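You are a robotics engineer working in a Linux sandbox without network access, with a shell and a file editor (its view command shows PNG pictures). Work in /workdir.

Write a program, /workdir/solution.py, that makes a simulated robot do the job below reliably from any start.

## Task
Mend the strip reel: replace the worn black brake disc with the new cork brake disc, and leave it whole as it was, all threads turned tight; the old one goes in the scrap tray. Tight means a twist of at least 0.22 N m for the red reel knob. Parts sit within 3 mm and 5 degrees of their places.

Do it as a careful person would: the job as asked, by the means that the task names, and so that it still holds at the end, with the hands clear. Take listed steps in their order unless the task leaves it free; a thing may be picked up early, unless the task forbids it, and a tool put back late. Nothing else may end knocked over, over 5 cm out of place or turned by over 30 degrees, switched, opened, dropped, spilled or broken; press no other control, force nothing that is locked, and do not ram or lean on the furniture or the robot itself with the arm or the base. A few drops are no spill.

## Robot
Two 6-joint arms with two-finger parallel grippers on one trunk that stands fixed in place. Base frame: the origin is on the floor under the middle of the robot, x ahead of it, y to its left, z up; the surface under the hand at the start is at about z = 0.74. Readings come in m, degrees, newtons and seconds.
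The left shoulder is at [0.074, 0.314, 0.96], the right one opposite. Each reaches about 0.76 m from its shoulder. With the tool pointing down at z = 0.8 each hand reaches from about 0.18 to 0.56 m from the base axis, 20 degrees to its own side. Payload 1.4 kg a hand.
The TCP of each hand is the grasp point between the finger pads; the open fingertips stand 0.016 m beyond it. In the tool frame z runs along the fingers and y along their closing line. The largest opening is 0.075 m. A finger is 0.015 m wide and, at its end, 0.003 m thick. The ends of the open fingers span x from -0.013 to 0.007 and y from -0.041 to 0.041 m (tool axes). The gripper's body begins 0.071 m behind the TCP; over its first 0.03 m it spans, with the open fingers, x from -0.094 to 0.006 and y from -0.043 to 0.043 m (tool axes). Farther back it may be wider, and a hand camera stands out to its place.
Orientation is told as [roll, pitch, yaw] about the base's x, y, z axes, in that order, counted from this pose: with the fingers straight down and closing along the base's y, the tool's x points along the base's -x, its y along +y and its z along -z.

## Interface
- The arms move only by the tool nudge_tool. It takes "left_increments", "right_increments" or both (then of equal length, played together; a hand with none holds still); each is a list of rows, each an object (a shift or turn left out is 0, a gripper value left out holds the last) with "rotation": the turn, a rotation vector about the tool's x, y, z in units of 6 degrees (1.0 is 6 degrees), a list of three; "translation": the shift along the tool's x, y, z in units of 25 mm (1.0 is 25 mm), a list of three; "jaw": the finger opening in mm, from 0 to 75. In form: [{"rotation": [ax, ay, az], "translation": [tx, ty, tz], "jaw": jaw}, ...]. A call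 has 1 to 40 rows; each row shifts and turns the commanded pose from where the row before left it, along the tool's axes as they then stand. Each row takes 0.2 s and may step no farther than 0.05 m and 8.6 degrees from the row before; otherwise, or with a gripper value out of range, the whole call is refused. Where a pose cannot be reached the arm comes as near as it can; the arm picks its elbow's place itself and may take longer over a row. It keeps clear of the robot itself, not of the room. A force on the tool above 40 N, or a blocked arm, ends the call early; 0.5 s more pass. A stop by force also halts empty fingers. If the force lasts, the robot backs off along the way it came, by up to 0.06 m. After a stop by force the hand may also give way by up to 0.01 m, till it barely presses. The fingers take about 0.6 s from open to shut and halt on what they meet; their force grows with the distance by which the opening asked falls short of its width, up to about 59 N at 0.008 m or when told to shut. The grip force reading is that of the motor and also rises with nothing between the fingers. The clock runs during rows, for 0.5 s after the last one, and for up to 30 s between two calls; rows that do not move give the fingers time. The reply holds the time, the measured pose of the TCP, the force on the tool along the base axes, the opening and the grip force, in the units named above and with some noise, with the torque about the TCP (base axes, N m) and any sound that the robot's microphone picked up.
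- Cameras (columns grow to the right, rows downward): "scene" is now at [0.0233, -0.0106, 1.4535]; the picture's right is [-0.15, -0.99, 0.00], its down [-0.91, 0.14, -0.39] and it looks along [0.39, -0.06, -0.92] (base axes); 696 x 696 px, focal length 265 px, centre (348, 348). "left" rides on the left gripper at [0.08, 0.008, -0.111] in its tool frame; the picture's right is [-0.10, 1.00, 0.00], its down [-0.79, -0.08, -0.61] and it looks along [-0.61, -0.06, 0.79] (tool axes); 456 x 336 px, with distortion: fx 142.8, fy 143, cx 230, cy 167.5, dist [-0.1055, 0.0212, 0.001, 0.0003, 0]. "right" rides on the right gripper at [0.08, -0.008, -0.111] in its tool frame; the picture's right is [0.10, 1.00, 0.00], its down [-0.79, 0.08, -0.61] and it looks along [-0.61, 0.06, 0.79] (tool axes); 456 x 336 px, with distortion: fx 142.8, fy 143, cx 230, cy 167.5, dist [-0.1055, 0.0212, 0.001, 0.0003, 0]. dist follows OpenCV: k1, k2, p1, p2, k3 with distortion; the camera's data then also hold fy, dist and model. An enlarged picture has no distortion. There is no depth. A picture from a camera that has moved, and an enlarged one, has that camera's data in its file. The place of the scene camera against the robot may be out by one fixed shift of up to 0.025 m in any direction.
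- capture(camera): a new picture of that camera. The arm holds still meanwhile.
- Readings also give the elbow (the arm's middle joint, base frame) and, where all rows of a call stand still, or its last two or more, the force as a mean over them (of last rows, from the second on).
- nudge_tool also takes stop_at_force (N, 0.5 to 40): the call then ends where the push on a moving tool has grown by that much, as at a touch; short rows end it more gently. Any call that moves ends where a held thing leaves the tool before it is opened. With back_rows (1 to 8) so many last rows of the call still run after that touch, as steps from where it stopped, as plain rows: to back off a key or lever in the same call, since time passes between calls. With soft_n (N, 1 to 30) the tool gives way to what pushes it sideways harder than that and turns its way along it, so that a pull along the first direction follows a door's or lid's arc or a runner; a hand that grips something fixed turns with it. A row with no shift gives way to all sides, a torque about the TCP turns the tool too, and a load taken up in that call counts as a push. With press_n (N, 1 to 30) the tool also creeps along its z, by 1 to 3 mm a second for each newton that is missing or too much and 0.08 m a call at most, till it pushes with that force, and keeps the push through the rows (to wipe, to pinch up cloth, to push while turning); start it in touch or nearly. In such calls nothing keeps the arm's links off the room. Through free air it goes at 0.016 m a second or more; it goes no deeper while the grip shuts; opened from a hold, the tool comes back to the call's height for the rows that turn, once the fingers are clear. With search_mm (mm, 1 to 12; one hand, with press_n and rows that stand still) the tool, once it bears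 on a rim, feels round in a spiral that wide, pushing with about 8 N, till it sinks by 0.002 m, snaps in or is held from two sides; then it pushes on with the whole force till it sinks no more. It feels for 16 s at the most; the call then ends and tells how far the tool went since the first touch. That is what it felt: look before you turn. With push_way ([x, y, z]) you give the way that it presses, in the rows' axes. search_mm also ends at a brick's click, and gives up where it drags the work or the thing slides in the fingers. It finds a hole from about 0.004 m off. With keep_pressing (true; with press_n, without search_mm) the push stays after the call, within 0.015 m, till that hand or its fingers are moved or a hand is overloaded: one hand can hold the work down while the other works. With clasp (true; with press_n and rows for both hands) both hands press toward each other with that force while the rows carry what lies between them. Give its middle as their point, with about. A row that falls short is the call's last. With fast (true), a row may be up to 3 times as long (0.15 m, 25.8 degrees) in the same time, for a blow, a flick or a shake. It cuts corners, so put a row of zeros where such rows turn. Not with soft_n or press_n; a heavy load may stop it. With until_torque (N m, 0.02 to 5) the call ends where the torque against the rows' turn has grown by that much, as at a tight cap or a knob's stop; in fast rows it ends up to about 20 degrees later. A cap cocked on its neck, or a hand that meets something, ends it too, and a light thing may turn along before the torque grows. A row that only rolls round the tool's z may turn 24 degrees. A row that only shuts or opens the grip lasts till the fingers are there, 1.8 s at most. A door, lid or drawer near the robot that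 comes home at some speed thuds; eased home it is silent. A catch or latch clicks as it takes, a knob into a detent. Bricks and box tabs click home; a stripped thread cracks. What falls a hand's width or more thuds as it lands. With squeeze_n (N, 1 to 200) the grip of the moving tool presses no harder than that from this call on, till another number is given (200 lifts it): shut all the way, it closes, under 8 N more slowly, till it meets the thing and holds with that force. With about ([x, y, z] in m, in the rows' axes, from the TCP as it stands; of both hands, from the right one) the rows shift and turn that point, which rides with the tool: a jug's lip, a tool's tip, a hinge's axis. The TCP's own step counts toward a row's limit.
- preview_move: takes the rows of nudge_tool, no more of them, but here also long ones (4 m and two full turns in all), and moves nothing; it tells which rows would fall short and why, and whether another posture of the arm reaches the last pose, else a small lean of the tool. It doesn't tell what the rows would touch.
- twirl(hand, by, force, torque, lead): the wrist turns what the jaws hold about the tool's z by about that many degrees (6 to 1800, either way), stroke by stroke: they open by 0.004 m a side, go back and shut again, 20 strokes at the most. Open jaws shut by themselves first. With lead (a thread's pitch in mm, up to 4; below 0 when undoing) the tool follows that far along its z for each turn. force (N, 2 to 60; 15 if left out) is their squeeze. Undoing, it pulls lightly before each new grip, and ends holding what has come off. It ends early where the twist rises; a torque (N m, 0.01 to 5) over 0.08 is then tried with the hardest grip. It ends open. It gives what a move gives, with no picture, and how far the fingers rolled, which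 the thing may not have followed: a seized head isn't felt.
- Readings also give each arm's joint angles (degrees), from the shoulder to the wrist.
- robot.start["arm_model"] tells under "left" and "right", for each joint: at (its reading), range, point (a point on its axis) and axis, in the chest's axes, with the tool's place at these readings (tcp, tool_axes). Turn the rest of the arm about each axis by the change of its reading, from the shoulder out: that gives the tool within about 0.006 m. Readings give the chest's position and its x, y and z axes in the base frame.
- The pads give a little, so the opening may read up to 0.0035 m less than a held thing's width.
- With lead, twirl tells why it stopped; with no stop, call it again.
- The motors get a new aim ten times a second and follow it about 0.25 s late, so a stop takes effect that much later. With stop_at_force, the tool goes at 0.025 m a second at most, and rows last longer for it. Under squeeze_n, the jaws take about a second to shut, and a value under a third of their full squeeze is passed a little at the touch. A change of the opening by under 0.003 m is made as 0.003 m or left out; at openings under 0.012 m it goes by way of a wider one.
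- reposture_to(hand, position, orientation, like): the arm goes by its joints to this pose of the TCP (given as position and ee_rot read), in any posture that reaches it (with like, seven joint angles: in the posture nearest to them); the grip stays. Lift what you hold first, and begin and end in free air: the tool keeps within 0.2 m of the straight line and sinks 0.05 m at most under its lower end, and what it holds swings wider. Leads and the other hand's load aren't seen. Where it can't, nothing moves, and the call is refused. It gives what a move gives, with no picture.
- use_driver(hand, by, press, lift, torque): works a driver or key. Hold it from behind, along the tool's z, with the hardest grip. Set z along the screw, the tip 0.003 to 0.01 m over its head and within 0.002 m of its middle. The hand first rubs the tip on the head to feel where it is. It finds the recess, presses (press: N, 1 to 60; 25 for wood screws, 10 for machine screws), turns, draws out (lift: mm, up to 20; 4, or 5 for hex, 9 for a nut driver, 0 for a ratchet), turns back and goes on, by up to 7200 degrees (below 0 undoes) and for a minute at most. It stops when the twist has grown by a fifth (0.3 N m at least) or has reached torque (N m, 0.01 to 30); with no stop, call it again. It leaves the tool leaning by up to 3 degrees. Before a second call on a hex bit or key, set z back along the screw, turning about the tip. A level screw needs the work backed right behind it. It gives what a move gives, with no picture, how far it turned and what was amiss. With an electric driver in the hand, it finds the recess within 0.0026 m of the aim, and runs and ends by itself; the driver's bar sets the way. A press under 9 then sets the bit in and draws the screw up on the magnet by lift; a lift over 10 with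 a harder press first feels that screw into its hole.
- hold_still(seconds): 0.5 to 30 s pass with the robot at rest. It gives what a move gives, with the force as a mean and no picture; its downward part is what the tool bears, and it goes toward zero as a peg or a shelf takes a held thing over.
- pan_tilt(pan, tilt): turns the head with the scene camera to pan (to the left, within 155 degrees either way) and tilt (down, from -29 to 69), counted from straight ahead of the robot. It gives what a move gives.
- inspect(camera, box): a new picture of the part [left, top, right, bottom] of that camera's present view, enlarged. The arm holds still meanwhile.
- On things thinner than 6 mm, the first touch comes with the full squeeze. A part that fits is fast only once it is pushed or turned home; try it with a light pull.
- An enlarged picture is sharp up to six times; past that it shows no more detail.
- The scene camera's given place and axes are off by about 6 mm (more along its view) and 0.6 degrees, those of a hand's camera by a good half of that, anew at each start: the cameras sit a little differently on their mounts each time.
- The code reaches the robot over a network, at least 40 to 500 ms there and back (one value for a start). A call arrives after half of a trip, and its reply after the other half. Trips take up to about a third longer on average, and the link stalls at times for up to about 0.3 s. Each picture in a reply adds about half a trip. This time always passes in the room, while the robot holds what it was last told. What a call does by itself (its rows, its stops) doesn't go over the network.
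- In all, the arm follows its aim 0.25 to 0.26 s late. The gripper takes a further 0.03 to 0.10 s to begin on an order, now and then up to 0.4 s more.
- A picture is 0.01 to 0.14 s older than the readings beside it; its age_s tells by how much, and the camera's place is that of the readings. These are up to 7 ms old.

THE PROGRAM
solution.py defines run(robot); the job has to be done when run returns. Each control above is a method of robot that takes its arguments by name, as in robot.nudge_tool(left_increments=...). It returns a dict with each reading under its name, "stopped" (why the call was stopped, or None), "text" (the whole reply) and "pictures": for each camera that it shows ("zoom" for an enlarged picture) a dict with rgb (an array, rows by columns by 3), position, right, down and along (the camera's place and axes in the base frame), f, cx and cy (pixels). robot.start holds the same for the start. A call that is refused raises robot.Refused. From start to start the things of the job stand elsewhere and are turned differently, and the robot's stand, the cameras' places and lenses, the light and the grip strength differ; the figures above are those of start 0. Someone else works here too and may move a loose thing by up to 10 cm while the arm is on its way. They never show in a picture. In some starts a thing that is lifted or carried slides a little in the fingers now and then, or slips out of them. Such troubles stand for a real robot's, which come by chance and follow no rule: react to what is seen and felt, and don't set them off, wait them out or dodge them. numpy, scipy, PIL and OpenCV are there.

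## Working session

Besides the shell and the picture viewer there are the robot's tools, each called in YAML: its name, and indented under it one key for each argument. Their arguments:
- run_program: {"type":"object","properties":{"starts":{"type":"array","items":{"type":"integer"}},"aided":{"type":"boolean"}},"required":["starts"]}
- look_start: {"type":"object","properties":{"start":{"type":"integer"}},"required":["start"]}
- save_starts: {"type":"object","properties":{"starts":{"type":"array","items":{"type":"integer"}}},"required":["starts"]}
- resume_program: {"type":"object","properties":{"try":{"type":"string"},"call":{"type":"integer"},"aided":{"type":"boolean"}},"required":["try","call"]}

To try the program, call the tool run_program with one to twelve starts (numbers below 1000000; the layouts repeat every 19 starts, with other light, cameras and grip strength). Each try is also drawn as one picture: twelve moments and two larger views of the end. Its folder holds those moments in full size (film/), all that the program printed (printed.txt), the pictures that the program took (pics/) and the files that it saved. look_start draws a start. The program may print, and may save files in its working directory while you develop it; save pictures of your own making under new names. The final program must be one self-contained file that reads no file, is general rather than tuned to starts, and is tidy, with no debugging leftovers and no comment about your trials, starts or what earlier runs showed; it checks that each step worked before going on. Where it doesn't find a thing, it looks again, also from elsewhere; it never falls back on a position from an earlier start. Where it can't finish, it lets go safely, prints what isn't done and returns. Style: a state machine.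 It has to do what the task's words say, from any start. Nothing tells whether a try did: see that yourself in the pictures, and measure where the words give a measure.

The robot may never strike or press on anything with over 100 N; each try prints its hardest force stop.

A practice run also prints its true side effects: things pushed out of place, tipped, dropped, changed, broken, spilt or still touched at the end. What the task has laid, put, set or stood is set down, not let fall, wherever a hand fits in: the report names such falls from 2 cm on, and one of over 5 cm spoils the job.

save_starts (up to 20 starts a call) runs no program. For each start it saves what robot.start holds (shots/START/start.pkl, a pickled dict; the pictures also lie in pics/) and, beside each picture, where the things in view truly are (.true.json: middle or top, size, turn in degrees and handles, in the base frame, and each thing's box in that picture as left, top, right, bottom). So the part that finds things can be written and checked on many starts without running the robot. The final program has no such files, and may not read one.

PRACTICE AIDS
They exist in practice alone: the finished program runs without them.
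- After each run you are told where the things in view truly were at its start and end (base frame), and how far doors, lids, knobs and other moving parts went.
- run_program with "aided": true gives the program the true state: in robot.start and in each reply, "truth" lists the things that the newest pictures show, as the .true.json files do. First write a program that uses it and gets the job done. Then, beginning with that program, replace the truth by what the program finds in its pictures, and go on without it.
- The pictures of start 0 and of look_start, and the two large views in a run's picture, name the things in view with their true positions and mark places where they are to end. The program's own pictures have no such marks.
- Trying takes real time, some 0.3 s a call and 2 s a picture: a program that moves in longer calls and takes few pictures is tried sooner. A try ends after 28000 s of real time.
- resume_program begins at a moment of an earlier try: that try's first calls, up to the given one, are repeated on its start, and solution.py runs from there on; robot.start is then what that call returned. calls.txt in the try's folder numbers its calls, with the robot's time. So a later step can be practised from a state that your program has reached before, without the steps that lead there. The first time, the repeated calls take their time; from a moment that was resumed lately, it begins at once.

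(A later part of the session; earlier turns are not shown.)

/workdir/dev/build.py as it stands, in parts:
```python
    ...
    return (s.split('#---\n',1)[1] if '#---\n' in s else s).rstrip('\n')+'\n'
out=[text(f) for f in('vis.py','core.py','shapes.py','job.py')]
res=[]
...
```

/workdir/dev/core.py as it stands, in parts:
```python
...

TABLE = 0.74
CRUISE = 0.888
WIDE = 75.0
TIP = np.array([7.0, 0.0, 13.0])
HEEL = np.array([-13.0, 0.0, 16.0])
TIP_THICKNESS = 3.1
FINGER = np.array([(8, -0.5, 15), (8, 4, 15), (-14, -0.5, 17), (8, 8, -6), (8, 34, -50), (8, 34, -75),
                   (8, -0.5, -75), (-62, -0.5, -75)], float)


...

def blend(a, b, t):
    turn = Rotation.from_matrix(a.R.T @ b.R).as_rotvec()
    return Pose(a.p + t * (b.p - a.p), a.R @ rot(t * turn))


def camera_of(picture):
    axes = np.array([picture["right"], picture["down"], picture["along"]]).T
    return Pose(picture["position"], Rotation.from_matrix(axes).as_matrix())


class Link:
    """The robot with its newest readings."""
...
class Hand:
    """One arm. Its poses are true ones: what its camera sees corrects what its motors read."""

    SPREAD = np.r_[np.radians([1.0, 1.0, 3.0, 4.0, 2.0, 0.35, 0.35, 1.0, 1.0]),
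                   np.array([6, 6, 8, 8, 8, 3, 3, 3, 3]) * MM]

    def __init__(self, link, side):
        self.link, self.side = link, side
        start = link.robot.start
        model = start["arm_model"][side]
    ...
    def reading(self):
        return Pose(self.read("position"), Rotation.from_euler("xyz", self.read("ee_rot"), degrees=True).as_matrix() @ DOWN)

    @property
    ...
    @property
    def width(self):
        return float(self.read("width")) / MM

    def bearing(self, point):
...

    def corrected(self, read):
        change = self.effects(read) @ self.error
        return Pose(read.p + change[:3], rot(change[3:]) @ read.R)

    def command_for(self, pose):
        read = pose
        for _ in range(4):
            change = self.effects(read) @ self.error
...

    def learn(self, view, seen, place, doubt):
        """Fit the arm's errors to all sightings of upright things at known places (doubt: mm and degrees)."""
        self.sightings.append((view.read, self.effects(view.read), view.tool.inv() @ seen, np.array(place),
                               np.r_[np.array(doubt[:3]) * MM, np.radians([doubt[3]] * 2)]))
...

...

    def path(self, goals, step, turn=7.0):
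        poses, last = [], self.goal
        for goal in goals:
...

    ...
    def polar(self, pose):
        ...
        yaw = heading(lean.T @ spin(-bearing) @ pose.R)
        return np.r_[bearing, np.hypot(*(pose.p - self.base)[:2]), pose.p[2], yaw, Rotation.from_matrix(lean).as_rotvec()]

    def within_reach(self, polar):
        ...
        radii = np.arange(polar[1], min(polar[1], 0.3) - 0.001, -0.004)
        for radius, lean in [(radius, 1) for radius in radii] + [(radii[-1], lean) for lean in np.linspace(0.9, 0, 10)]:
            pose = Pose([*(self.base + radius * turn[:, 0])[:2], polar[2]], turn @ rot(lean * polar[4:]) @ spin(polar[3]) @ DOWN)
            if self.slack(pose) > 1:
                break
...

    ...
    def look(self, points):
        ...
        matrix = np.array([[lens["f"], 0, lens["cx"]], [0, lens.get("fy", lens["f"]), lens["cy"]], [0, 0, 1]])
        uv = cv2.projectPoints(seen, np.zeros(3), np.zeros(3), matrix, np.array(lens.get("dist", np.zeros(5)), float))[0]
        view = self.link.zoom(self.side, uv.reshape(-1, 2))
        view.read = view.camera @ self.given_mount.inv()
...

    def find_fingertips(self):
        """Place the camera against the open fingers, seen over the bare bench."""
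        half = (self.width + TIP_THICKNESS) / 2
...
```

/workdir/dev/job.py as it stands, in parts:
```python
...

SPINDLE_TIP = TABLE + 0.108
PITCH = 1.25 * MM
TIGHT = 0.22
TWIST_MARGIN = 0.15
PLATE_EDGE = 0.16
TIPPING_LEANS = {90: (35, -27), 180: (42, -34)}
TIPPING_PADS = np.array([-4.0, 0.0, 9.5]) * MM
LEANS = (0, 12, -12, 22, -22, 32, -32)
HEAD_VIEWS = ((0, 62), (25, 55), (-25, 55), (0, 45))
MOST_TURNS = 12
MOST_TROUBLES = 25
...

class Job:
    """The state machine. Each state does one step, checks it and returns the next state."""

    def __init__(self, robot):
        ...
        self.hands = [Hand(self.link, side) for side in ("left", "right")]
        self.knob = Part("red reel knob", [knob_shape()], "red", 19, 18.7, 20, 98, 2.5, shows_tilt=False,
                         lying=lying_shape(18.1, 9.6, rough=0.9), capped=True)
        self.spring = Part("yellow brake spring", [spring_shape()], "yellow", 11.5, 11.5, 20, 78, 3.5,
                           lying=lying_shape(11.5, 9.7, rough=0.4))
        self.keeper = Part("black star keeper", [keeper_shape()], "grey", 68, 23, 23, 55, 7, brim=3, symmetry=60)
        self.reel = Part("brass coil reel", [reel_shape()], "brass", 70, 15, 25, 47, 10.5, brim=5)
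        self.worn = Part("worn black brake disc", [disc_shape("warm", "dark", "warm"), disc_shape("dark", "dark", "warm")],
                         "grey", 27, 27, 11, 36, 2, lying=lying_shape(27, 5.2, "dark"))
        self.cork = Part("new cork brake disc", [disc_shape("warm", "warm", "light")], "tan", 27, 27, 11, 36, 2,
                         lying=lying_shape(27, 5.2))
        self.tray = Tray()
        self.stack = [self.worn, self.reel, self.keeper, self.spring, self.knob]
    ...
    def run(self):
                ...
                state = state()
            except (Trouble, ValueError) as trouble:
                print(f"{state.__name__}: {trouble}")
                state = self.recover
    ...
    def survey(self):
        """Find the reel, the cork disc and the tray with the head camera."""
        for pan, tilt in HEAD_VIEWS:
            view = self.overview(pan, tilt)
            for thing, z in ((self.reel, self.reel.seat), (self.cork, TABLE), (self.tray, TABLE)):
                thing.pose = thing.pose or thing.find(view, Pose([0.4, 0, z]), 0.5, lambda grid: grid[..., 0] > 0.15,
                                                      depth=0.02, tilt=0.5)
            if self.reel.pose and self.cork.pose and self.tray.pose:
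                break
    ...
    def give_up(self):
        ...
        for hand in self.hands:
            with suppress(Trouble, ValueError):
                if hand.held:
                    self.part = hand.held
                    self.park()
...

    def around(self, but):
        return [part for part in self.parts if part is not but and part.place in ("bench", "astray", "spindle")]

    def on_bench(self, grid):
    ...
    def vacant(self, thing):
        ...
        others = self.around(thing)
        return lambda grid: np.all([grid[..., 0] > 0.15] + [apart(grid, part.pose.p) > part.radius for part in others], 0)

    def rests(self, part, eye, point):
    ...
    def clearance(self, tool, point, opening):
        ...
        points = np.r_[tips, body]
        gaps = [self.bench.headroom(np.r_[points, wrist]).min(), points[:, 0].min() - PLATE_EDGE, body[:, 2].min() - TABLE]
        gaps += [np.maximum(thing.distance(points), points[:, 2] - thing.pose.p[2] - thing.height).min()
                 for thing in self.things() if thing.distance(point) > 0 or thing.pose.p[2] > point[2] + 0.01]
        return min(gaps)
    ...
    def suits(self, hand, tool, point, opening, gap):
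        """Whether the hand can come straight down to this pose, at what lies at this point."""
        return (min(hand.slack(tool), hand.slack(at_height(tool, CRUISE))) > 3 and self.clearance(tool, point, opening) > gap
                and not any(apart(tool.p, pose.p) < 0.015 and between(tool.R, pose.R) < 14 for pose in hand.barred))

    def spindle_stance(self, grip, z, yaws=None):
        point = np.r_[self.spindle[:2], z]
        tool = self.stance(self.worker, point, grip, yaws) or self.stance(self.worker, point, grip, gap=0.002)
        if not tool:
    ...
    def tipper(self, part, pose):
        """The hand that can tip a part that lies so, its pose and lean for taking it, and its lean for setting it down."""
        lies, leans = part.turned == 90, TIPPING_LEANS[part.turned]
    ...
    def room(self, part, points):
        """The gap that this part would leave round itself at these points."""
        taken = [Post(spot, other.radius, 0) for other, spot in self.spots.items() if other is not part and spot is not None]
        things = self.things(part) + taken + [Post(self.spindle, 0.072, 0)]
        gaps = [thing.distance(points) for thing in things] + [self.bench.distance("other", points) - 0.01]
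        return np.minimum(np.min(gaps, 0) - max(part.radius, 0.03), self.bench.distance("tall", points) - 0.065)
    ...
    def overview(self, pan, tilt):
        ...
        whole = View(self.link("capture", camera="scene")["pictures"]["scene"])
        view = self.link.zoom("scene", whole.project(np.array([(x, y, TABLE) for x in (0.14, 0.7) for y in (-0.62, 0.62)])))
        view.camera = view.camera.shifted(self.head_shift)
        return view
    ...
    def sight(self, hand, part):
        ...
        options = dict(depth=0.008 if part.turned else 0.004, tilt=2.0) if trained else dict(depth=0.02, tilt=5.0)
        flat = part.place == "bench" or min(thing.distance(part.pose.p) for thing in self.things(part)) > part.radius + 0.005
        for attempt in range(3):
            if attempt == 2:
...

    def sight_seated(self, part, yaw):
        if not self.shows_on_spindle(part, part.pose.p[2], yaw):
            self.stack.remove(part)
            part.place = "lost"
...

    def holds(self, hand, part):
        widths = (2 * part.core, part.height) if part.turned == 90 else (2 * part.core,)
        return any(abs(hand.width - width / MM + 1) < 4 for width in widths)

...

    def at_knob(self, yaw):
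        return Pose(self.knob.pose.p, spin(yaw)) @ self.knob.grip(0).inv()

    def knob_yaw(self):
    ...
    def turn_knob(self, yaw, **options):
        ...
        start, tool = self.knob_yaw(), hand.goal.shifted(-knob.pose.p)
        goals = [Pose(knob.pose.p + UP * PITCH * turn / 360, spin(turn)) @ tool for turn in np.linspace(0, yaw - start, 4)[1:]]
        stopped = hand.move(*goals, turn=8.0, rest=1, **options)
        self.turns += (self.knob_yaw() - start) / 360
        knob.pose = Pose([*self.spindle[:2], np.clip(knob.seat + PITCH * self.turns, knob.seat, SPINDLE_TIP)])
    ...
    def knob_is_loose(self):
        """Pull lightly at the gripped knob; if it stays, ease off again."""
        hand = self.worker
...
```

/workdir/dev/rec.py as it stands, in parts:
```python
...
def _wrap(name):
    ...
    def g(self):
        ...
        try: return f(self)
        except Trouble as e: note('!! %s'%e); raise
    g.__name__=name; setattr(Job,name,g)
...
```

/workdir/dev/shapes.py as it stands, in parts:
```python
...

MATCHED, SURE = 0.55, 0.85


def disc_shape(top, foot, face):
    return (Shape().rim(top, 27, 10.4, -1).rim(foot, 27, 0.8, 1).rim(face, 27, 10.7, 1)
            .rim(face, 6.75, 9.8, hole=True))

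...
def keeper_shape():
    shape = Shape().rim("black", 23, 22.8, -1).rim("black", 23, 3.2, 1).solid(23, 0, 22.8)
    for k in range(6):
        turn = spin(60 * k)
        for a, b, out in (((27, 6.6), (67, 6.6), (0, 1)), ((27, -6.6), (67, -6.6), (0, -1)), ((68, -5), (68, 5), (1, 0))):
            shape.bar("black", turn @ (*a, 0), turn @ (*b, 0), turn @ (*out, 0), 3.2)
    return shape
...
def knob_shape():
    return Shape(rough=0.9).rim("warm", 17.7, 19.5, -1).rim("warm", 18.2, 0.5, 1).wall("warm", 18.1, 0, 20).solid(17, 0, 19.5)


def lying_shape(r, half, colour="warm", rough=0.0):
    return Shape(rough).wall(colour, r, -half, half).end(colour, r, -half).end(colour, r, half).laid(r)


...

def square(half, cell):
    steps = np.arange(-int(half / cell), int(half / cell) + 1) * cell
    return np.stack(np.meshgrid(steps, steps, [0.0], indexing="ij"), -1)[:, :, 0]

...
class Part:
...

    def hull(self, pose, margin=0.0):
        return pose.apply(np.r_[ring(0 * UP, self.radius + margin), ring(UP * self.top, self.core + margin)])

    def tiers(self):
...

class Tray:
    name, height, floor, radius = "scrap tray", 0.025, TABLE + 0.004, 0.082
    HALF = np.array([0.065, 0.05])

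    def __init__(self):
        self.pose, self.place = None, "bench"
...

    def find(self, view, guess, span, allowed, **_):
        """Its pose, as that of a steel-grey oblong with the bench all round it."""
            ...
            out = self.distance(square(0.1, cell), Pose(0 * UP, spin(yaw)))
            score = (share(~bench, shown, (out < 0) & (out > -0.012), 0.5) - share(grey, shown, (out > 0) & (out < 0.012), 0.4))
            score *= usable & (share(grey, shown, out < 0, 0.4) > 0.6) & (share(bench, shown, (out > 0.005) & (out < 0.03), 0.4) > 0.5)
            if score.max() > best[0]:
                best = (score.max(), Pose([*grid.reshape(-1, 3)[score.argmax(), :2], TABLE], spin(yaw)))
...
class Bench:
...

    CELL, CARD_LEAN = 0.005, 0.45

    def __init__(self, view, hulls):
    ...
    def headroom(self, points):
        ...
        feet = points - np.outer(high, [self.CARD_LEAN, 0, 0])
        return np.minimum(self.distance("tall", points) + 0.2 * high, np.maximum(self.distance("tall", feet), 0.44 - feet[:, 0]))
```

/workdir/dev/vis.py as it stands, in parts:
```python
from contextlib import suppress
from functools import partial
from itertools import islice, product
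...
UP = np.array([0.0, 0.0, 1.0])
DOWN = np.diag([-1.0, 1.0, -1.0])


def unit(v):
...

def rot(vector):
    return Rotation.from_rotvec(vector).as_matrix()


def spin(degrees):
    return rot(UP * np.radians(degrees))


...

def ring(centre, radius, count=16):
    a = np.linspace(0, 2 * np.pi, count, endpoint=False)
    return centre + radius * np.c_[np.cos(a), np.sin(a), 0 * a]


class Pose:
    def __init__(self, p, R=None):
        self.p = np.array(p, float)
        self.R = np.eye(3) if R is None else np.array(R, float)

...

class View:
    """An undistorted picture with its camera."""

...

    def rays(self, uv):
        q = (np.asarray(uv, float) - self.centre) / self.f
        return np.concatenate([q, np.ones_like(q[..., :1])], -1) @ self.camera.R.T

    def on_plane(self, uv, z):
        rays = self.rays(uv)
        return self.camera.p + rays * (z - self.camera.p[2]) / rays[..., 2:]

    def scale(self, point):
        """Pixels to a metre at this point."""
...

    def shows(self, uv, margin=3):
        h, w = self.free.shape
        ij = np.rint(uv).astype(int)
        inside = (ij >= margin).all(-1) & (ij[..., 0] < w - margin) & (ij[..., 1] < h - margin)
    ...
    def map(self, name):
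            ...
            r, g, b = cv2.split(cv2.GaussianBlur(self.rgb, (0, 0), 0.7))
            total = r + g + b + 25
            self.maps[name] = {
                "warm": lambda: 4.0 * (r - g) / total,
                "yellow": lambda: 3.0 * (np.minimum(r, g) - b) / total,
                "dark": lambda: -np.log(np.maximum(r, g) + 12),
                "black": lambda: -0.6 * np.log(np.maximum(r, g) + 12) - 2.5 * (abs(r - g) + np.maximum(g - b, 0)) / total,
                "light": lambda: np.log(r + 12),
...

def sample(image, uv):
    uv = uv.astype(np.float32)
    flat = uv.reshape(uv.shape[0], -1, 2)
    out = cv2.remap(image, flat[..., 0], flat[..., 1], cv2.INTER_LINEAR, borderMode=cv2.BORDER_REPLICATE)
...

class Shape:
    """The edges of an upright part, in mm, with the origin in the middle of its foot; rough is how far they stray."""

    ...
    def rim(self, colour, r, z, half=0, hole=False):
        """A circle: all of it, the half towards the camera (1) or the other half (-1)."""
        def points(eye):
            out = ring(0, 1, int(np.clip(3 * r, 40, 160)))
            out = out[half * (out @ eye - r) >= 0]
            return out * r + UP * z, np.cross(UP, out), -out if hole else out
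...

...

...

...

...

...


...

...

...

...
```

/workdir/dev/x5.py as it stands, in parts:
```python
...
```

```bash
cd /workdir/dev; cat > tidy1.py <<'E'
from ed import *
sub('vis.py',
("from contextlib import suppress\n",
'''"""Mend the strip reel: swap its worn brake disc for the new cork one.

The parts sit on a fixed spindle. From the bottom up they are the brake disc, the coil reel, the star keeper, the
spring and the knob. The robot unscrews the knob, parks the parts on the bench, sets the worn disc down in the scrap
tray, threads the cork disc and the parked parts back on, and turns the knob tight.

Job is the state machine. After survey and line_up, the state choose picks each step from where the parts are:

    taking apart      unscrew or take_off, then park or scrap
    putting together  pick_up, then put_on or start_thread; screw_down, tighten, check
    after a mishap    recover, seek, seek_tray, stand_up, give_up

Lengths are in metres and angles in degrees, unless a docstring or a comment says otherwise.
"""

from contextlib import suppress
'''),
('''DOWN = np.diag([-1.0, 1.0, -1.0])

''','''DOWN = np.diag([-1.0, 1.0, -1.0])  # the tool's axes with the fingers straight down


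# Geometry

'''),
('''def rot(vector):
    return''','''def rot(vector):
    """The matrix of a rotation vector in radians."""
    return'''),
('''def spin(degrees):
    return''','''def spin(degrees):
    """A rotation about the vertical."""
    return'''),
('''def ring(centre, radius, count=16):
''','''def ring(centre, radius, count=16):
    """Points on a level circle."""
'''),
('''class Pose:
    def __init__''','''class Pose:
    """A place p and a rotation R."""

    def __init__'''),
('''class View:
    """An undistorted''','''# Pictures

class View:
    """An undistorted'''),
('''    def rays(self, uv):
        q = (np.asarray(uv, float) - self.centre) / self.f
        return np.concatenate([q, np.ones_like(q[..., :1])], -1) @ self.camera.R.T

    def on_plane(self, uv, z):
        rays = self.rays(uv)
        return self.camera.p + rays * (z - self.camera.p[2]) / rays[..., 2:]

''',''),
('''    def shows(self, uv, margin=3):
''','''    def shows(self, uv, margin=3):
        """Which of these pixels lie in the picture and are not masked."""
'''),
('''            total = r + g + b + 25
''','''            total, bright = r + g + b + 25, np.maximum(r, g) + 12
'''),
('''-np.log(np.maximum(r, g) + 12),
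''','''-np.log(bright),
'''),
("-0.6 * np.log(np.maximum(r, g) + 12) -","-0.6 * np.log(bright) -"),
('''def sample(image, uv):
''','''def sample(image, uv):
    """An image's values at these pixels."""
'''),
('''class Shape:
    """The edges''','''# Fitting shapes to edges

class Shape:
    """The edges'''),
('''    def wall(self, colour, r, z0, z1):
''','''    def wall(self, colour, r, z0, z1):
        """The two straight lines of a cylinder's outline."""
'''),
('''        self.edges.append((colour, lambda eye: (p + UP * thickness * ((eye - a) @ out < 0), 0 * p + unit(b - a), 0 * p + out)))
''','''
        def points(eye):
            return p + UP * thickness * ((eye - a) @ out < 0), 0 * p + unit(b - a), 0 * p + out
        self.edges.append((colour, points))
'''),
('''    def solid(self, r, z0, z1):
''','''    def solid(self, r, z0, z1):
        """A cylinder that hides the edges behind it."""
'''),
('''        uv, ahead, aside = (view.project(pose.apply(p * MM)) for p in (points, points + 0.1 * along, points + 0.1 * out))
''','''        uv, ahead, aside = (view.project(pose.apply((points + 0.1 * step) * MM)) for step in (0, along, out))
'''),
('''        """The edge points in sight, with their normals in the picture and their colour measures."""''',
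 '''        """The edge points in sight, with their pixels, their normals in the picture and their edges' numbers."""'''),
("    def outline(self, view, pose):","    def outline(self, view, pose, whole=False):"),
("keep = view.shows(uv) & ~self.hides(points, eye)","keep = (view.shows(uv) | whole) & ~self.hides(points, eye)"),
("shape.outline(Unbounded(view), start)","shape.outline(view, start, whole=True)"),
('''

class Unbounded:
    """A view's camera without the picture's borders."""

    def __init__(self, view):
        self.camera, self.project = view.camera, view.project

    def shows(self, uv):
        return np.ones(uv.shape[:-1], bool)
''',''),
('''def nudged(pose, x):
''','''def nudged(pose, x):
    """A pose shifted by the first three values (mm) and turned by the last three."""
'''),
('''    """Fit a shape to the picture's edges; loose tells how far (mm, degrees) it may be from the prior."""''',
 '''    """The pose that fits a shape to the picture's edges, and the share of them that match.

    Loose tells how far (mm, degrees) it may be from the prior.
    """'''),
)
sub('core.py',
('''TABLE = 0.74
CRUISE = 0.888
WIDE = 75.0
TIP = np.array([7.0, 0.0, 13.0])
HEEL = np.array([-13.0, 0.0, 16.0])
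TIP_THICKNESS = 3.1
FINGER = np.array([(8, -0.5, 15), (8, 4, 15), (-14, -0.5, 17), (8, 8, -6), (8, 34, -50), (8, 34, -75),
                   (8, -0.5, -75), (-62, -0.5, -75)], float)
''','''
# The robot

TABLE = 0.74  # the bench's height; each hand learns from its pictures how far its own readings differ
CRUISE = 0.888  # the TCP's height at which a held part clears the spindle

# The gripper in mm and tool axes: its opening, the corners of a finger's end, and a finger's hull from its inner face.
WIDE = 75.0
TIP = np.array([7.0, 0.0, 13.0])
HEEL = np.array([-13.0, 0.0, 16.0])
TIP_THICKNESS = 3.1
FINGER = np.array([(8, -0.5, 15), (8, 4, 15), (-14, -0.5, 17), (8, 8, -6), (8, 34, -50), (8, 34, -75),
                   (8, -0.5, -75), (-62, -0.5, -75)], float)
'''),
('''def blend(a, b, t):
''','''def blend(a, b, t):
    """The pose at the share t of the way from a to b."""
'''),
('''def camera_of(picture):
    axes = np.array([picture["right"], picture["down"], picture["along"]]).T
    return Pose(picture["position"], Rotation.from_matrix(axes).as_matrix())


''',''),
('''    """One arm. Its poses are true ones: what its camera sees corrects what its motors read."""

''','''    """One arm. Its poses are true ones: what its camera sees corrects what its motors read.

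    Aim is the pose last commanded, as the motors would read it; mount is the camera's pose in the tool; grip is the
    held part's pose in the tool; barred lists the poses at which the hand was stopped short.
    """

    # How large each of the errors in effects() is likely to be.
'''),
('''        return Pose(self.read("position"), Rotation.from_euler("xyz", self.read("ee_rot"), degrees=True).as_matrix() @ DOWN)
''','''        turn = Rotation.from_euler("xyz", self.read("ee_rot"), degrees=True).as_matrix()
        return Pose(self.read("position"), turn @ DOWN)
'''),
('''    def width(self):
''','''    def width(self):
        """The opening in mm."""
'''),
('''    def corrected(self, read):
''','''    def corrected(self, read):
        """The true pose at this reading."""
'''),
('''    def command_for(self, pose):
''','''    def command_for(self, pose):
        """The reading at this true pose."""
'''),
('''        """Fit the arm's errors to all sightings of upright things at known places (doubt: mm and degrees)."""
''','''        """Add a sighting of an upright thing at a known place, and fit the arm's errors to all sightings.

        Doubt is that of the place (x, y, z in mm) and of the tilt. Tells the thing's pose with the new errors.
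        """
'''),
('''    def path(self, goals, step, turn=7.0):
''','''    def path(self, goals, step, turn):
        """Read poses that lead through these goals in steps and turns of this size."""
'''),
('''        return np.r_[bearing, np.hypot(*(pose.p - self.base)[:2]), pose.p[2], yaw, Rotation.from_matrix(lean).as_rotvec()]
''','''        return np.r_[bearing, apart(pose.p, self.base), pose.p[2], yaw, Rotation.from_matrix(lean).as_rotvec()]
'''),
('''        for radius, lean in [(radius, 1) for radius in radii] + [(radii[-1], lean) for lean in np.linspace(0.9, 0, 10)]:
            pose = Pose([*(self.base + radius * turn[:, 0])[:2], polar[2]], turn @ rot(lean * polar[4:]) @ spin(polar[3]) @ DOWN)
''','''        for radius, lean in [*product(radii, [1]), *product(radii[-1:], np.linspace(0.9, 0, 10))]:
            place = self.base + radius * turn[:, 0]
            pose = Pose([*place[:2], polar[2]], turn @ rot(lean * polar[4:]) @ spin(polar[3]) @ DOWN)
'''),
('''        uv = cv2.projectPoints(seen, np.zeros(3), np.zeros(3), matrix, np.array(lens.get("dist", np.zeros(5)), float))[0]
''','''        distortion = np.array(lens.get("dist", np.zeros(5)), float)
        uv = cv2.projectPoints(seen, np.zeros(3), np.zeros(3), matrix, distortion)[0]
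'''),
('''        """Place the camera against the open fingers, seen over the bare bench."""''',
 '''        """Place the camera against the open fingers, seen over the bare bench; tells whether they showed."""'''),
)
sub('vis.py',
('''        axes = np.array([picture["right"], picture["down"], picture["along"]]).T
        self.camera = Pose(picture["position"], Rotation.from_matrix(axes).as_matrix())
''','''        self.camera = camera_of(picture)
'''),
('''# Pictures

''','''# Pictures

def camera_of(picture):
    axes = np.array([picture["right"], picture["down"], picture["along"]]).T
    return Pose(picture["position"], Rotation.from_matrix(axes).as_matrix())


'''))
sub('shapes.py',
('''MATCHED, SURE = 0.55, 0.85
''','''
# The things on the bench

MATCHED, SURE = 0.55, 0.85  # shares of a shape's edges that have to show
'''),
('''def disc_shape(top, foot, face):
''','''def disc_shape(top, foot, face):
    """A brake disc, with the colour measures of its far rim, its foot and its face."""
'''),
('''        for a, b, out in (((27, 6.6), (67, 6.6), (0, 1)), ((27, -6.6), (67, -6.6), (0, -1)), ((68, -5), (68, 5), (1, 0))):
''','''        for a, b, out in arm:
'''),
('''.solid(23, 0, 22.8)
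''','''.solid(23, 0, 22.8)
    arm = (((27, 6.6), (67, 6.6), (0, 1)), ((27, -6.6), (67, -6.6), (0, -1)), ((68, -5), (68, 5), (1, 0)))
'''),
('''    return Shape(rough=0.9).rim("warm", 17.7, 19.5, -1).rim("warm", 18.2, 0.5, 1).wall("warm", 18.1, 0, 20).solid(17, 0, 19.5)
''','''    return (Shape(rough=0.9).rim("warm", 17.7, 19.5, -1).rim("warm", 18.2, 0.5, 1).wall("warm", 18.1, 0, 20)
            .solid(17, 0, 19.5))
'''),
('''def lying_shape(r, half, colour="warm", rough=0.0):
''','''def lying_shape(r, half, colour="warm", rough=0.0):
    """A cylinder of this radius and half length that lies on its side."""
'''),
('''def square(half, cell):
''','''def square(half, cell):
    """A level grid round the origin."""
'''),
('''    def hull(self, pose, margin=0.0):
        return pose.apply(np.r_[ring''','''    def hull(self, pose, margin=0.0):
        """Points that enclose it at this pose."""
        return pose.apply(np.r_[ring'''),
('''class Tray:
    name, height, floor, radius = "scrap tray", 0.025, TABLE + 0.004, 0.082
''','''class Tray:
    """The scrap tray."""

    height, floor, radius = 0.025, TABLE + 0.004, 0.082
'''),
('''    def find(self, view, guess, span, allowed, **_):''','''    def find(self, view, guess, span, allowed):'''),
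('''            score = (share(~bench, shown, (out < 0) & (out > -0.012), 0.5) - share(grey, shown, (out > 0) & (out < 0.012), 0.4))
            score *= usable & (share(grey, shown, out < 0, 0.4) > 0.6) & (share(bench, shown, (out > 0.005) & (out < 0.03), 0.4) > 0.5)
''','''            rim, beside, around = ((out > a) & (out < b) for a, b in ((-0.012, 0), (0, 0.012), (0.005, 0.03)))
            score = share(~bench, shown, rim, 0.5) - share(grey, shown, beside, 0.4)
            score *= usable & (share(grey, shown, out < 0, 0.4) > 0.6) & (share(bench, shown, around, 0.4) > 0.5)
'''),
('''    CELL, CARD_LEAN = 0.005, 0.45
''','''    CELL, CARD_LEAN, BACK = 0.005, 0.45, 0.44
'''),
('''        return np.minimum(self.distance("tall", points) + 0.2 * high, np.maximum(self.distance("tall", feet), 0.44 - feet[:, 0]))
''','''        cards = np.maximum(self.distance("tall", feet), self.BACK - feet[:, 0])
        return np.minimum(self.distance("tall", points) + 0.2 * high, cards)
'''),
)
sub('job.py',
('''SPINDLE_TIP = TABLE + 0.108
PITCH = 1.25 * MM
TIGHT = 0.22
TWIST_MARGIN = 0.15
PLATE_EDGE = 0.16
TIPPING_LEANS = {90: (35, -27), 180: (42, -34)}
TIPPING_PADS = np.array([-4.0, 0.0, 9.5]) * MM
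LEANS = (0, 12, -12, 22, -22, 32, -32)
HEAD_VIEWS = ((0, 62), (25, 55), (-25, 55), (0, 45))
''','''
# The job

SPINDLE_TIP = TABLE + 0.108
PITCH = 1.25 * MM
TIGHT = 0.22  # N m
TWIST_MARGIN = 0.15  # N m that the joints' friction and noise may add to a reading
PLATE_EDGE = 0.16  # x of the front of the robot's own stand
LEANS = (0, 12, -12, 22, -22, 32, -32)  # of the tool for taking a part, the best first
TIPPING_LEANS = {90: (35, -27), 180: (42, -34)}  # of the tool for taking and setting down a part that is so turned
TIPPING_PADS = np.array([-4.0, 0.0, 9.5]) * MM  # the point of the tool that holds such a part's middle
HEAD_VIEWS = ((0, 62), (25, 55), (-25, 55), (0, 45))  # pan and tilt
'''),
('''    """The state machine. Each state does one step, checks it and returns the next state."""
''','''    """The state machine. Each state does one step, checks it and returns the next state, or raises Trouble.

    A part's place is "spindle", "hand", "bench" or "tray"; after a fall it is "lost" till it is sought, and then
    "astray" if it was found or "hidden" if not. The worker is the hand that does all work at the spindle.
    """
'''),
('''        self.knob = Part("red reel knob", [knob_shape()], "red", 19, 18.7, 20, 98, 2.5, shows_tilt=False,
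                         lying=lying_shape(18.1, 9.6, rough=0.9), capped=True)
        self.spring = Part("yellow brake spring", [spring_shape()], "yellow", 11.5, 11.5, 20, 78, 3.5,
                           lying=lying_shape(11.5, 9.7, rough=0.4))
        self.keeper = Part("black star keeper", [keeper_shape()], "grey", 68, 23, 23, 55, 7, brim=3, symmetry=60)
        self.reel = Part("brass coil reel", [reel_shape()], "brass", 70, 15, 25, 47, 10.5, brim=5)
        self.worn = Part("worn black brake disc", [disc_shape("warm", "dark", "warm"), disc_shape("dark", "dark", "warm")],
                         "grey", 27, 27, 11, 36, 2, lying=lying_shape(27, 5.2, "dark"))
        self.cork = Part("new cork brake disc", [disc_shape("warm", "warm", "light")], "tan", 27, 27, 11, 36, 2,
                         lying=lying_shape(27, 5.2))
''','''        self.knob = Part("red reel knob", [knob_shape()], "red", radius=19, core=18.7, height=20, seat=98, clear=2.5,
                         shows_tilt=False, lying=lying_shape(18.1, 9.6, rough=0.9), capped=True)
        self.spring = Part("yellow brake spring", [spring_shape()], "yellow", radius=11.5, core=11.5, height=20,
                           seat=78, clear=3.5, lying=lying_shape(11.5, 9.7, rough=0.4))
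        self.keeper = Part("black star keeper", [keeper_shape()], "grey", radius=68, core=23, height=23, seat=55,
                           clear=7, brim=3, symmetry=60)
        self.reel = Part("brass coil reel", [reel_shape()], "brass", radius=70, core=15, height=25, seat=47,
                         clear=10.5, brim=5)
        disc = dict(radius=27, core=27, height=11, seat=36, clear=2)
        self.worn = Part("worn black brake disc", [disc_shape(top, "dark", "warm") for top in ("warm", "dark")],
                         "grey", **disc, lying=lying_shape(27, 5.2, "dark"))
        self.cork = Part("new cork brake disc", [disc_shape("warm", "warm", "light")], "tan", **disc,
                         lying=lying_shape(27, 5.2))
'''),
('''            except (Trouble, ValueError) as trouble:
''','''            except Exception as trouble:  # whatever went wrong, a held part must still end safely
'''),
('''            with suppress(Trouble, ValueError):
                if hand.held:
                    self.part''','''            with suppress(Exception):
                if hand.held:
                    self.part'''),
('''            with suppress(Trouble, ValueError):
''','''            with suppress(Exception):
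'''),
('''        for pan, tilt in HEAD_VIEWS:
            view = self.overview(pan, tilt)
            for thing, z in ((self.reel, self.reel.seat), (self.cork, TABLE), (self.tray, TABLE)):
                thing.pose = thing.pose or thing.find(view, Pose([0.4, 0, z]), 0.5, lambda grid: grid[..., 0] > 0.15,
                                                      depth=0.02, tilt=0.5)
''','''        for pan, tilt in HEAD_VIEWS:
            view = self.overview(pan, tilt)
            for part, z in ((self.reel, self.reel.seat), (self.cork, TABLE)):
                part.pose = part.pose or part.find(view, Pose([0.4, 0, z]), 0.5, in_front, depth=0.02, tilt=0.5)
            self.tray.pose = self.tray.pose or self.tray.find(view, Pose([0.4, 0, TABLE]), 0.5, in_front)
'''),
('''class Job:
''','''def in_front(points):
    return points[..., 0] > 0.15


class Job:
'''),
('''        return lambda grid: np.all([grid[..., 0] > 0.15] + [apart(grid, part.pose.p) > part.radius for part in others], 0)
''','''        return lambda grid: np.all([in_front(grid)] + [apart(grid, part.pose.p) > part.radius for part in others], 0)
'''),
('''        gaps = [self.bench.headroom(np.r_[points, wrist]).min(), points[:, 0].min() - PLATE_EDGE, body[:, 2].min() - TABLE]
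''','''        gaps = [self.bench.headroom(np.r_[points, wrist]).min(), points[:, 0].min() - PLATE_EDGE,
                body[:, 2].min() - TABLE]
'''),
('''        return (min(hand.slack(tool), hand.slack(at_height(tool, CRUISE))) > 3 and self.clearance(tool, point, opening) > gap
''','''        return (min(hand.slack(tool), hand.slack(at_height(tool, CRUISE))) > 3
                and self.clearance(tool, point, opening) > gap
'''),
('''        """The hand that can tip a part that lies so, its pose and lean for taking it, and its lean for setting it down."""''',
 '''        """The hand that can tip a part that lies so, its pose and lean to take it, and its lean to set it down."""'''),
('''        taken = [Post(spot, other.radius, 0) for other, spot in self.spots.items() if other is not part and spot is not None]
''','''        taken = [Post(spot, other.radius, 0) for other, spot in self.spots.items()
                 if other is not part and spot is not None]
'''),
('''        view = self.link.zoom("scene", whole.project(np.array([(x, y, TABLE) for x in (0.14, 0.7) for y in (-0.62, 0.62)])))
''','''        corners = np.array([(x, y, TABLE) for x in (0.14, 0.7) for y in (-0.62, 0.62)])
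        view = self.link.zoom("scene", whole.project(corners))
'''),
('''        flat = part.place == "bench" or min(thing.distance(part.pose.p) for thing in self.things(part)) > part.radius + 0.005
''','''        nearest = min(thing.distance(part.pose.p) for thing in self.things(part))
        flat = part.place == "bench" or nearest > part.radius + 0.005
'''),
('''        goals = [Pose(knob.pose.p + UP * PITCH * turn / 360, spin(turn)) @ tool for turn in np.linspace(0, yaw - start, 4)[1:]]
''','''        goals = [Pose(knob.pose.p + UP * PITCH * turn / 360, spin(turn)) @ tool
                 for turn in np.linspace(0, yaw - start, 4)[1:]]
'''),
('''    def around(self, but):
''','''    def around(self, but):
        """The other parts that lie where they were last seen."""
'''),
('''    def spindle_stance(self, grip, z, yaws=None):
''','''    def spindle_stance(self, grip, z, yaws=None):
        """The working hand's pose at which a part so gripped stands on the spindle at this height."""
'''),
('''    def sight_seated(self, part, yaw):
''','''    def sight_seated(self, part, yaw):
        """Make sure that a part of the stack is where it should be."""
'''),
('''    def holds(self, hand, part):
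''','''    def holds(self, hand, part):
        """Whether the fingers' opening is this part's width."""
'''),
('''    def at_knob(self, yaw):
''','''    def at_knob(self, yaw):
        """The tool's pose round the knob at this yaw."""
'''),
('''        """Pull lightly at the gripped knob; if it stays, ease off again."""''','''        """Whether a light pull lifts the gripped knob; if it stays, the hand eases off again."""'''),
)
sub('x5.py',("raise StopIteration","raise KeyboardInterrupt"),("except StopIteration","except KeyboardInterrupt"))
sub('rec.py',("except Trouble as e: note('!! %s'%e); raise","except Exception as e:\n            note('!! %s'%e)\n            if not isinstance(e,Trouble):\n                import traceback; print('EXC',traceback.format_exc()[-600:])\n            raise"))
E
python3 tidy1.py && python3 build.py final && awk 'length($0)>120 {print FNR": "$0}' ../solution.py; cat x6.py | head -20; grep -n "on_plane\|\.rays(\|\.name" vis.py core.py shapes.py job.py | grep -v "part.name\|held.name\|worn.name" ; python3 - <<'E'
import ast,re
src=open('/workdir/solution.py').read(); t=ast.parse(src)
names=[n.name for n in ast.walk(t) if isinstance(n,(ast.FunctionDef,ast.ClassDef))]
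names+=[x.id for n in t.body if isinstance(n,ast.Assign) for x in ast.walk(n.targets[0]) if isinstance(x,ast.Name)]
names+=[n.attr for n in ast.walk(t) if isinstance(n,ast.Attribute) and isinstance(n.ctx,ast.Store)]
print([n for n in set(names) if len(re.findall(r'\b%s\b'%n,src))<2], len(src.split('\n')))
E
```

```text
def experiment(job):
    state=job.survey
    for _ in range(25):
        name=state.__name__
        try: state=state()
        except (Trouble,ValueError) as e: print(name,str(e)[:100]); state=job.recover
        if state is None or len(_LOG)>300: break
        if name in('park','put_on','scrap','start_thread') and not any(h.held for h in job.hands) and not [p for p in job.parts if p.place in('lost','hidden','astray')]: print('RESCUED'); break
shapes.py:90:        self.name, self.shapes, self.paint, self.symmetry, self.shows_tilt = name, shapes, paint, symmetry, shows_tilt
['__call__', '__matmul__'] 1820
```

```bash
cd /workdir/dev; python3 build.py; python3 -c "
import ast;ast.parse(open('/workdir/solution.py').read())"
```

```text
(no output)
```

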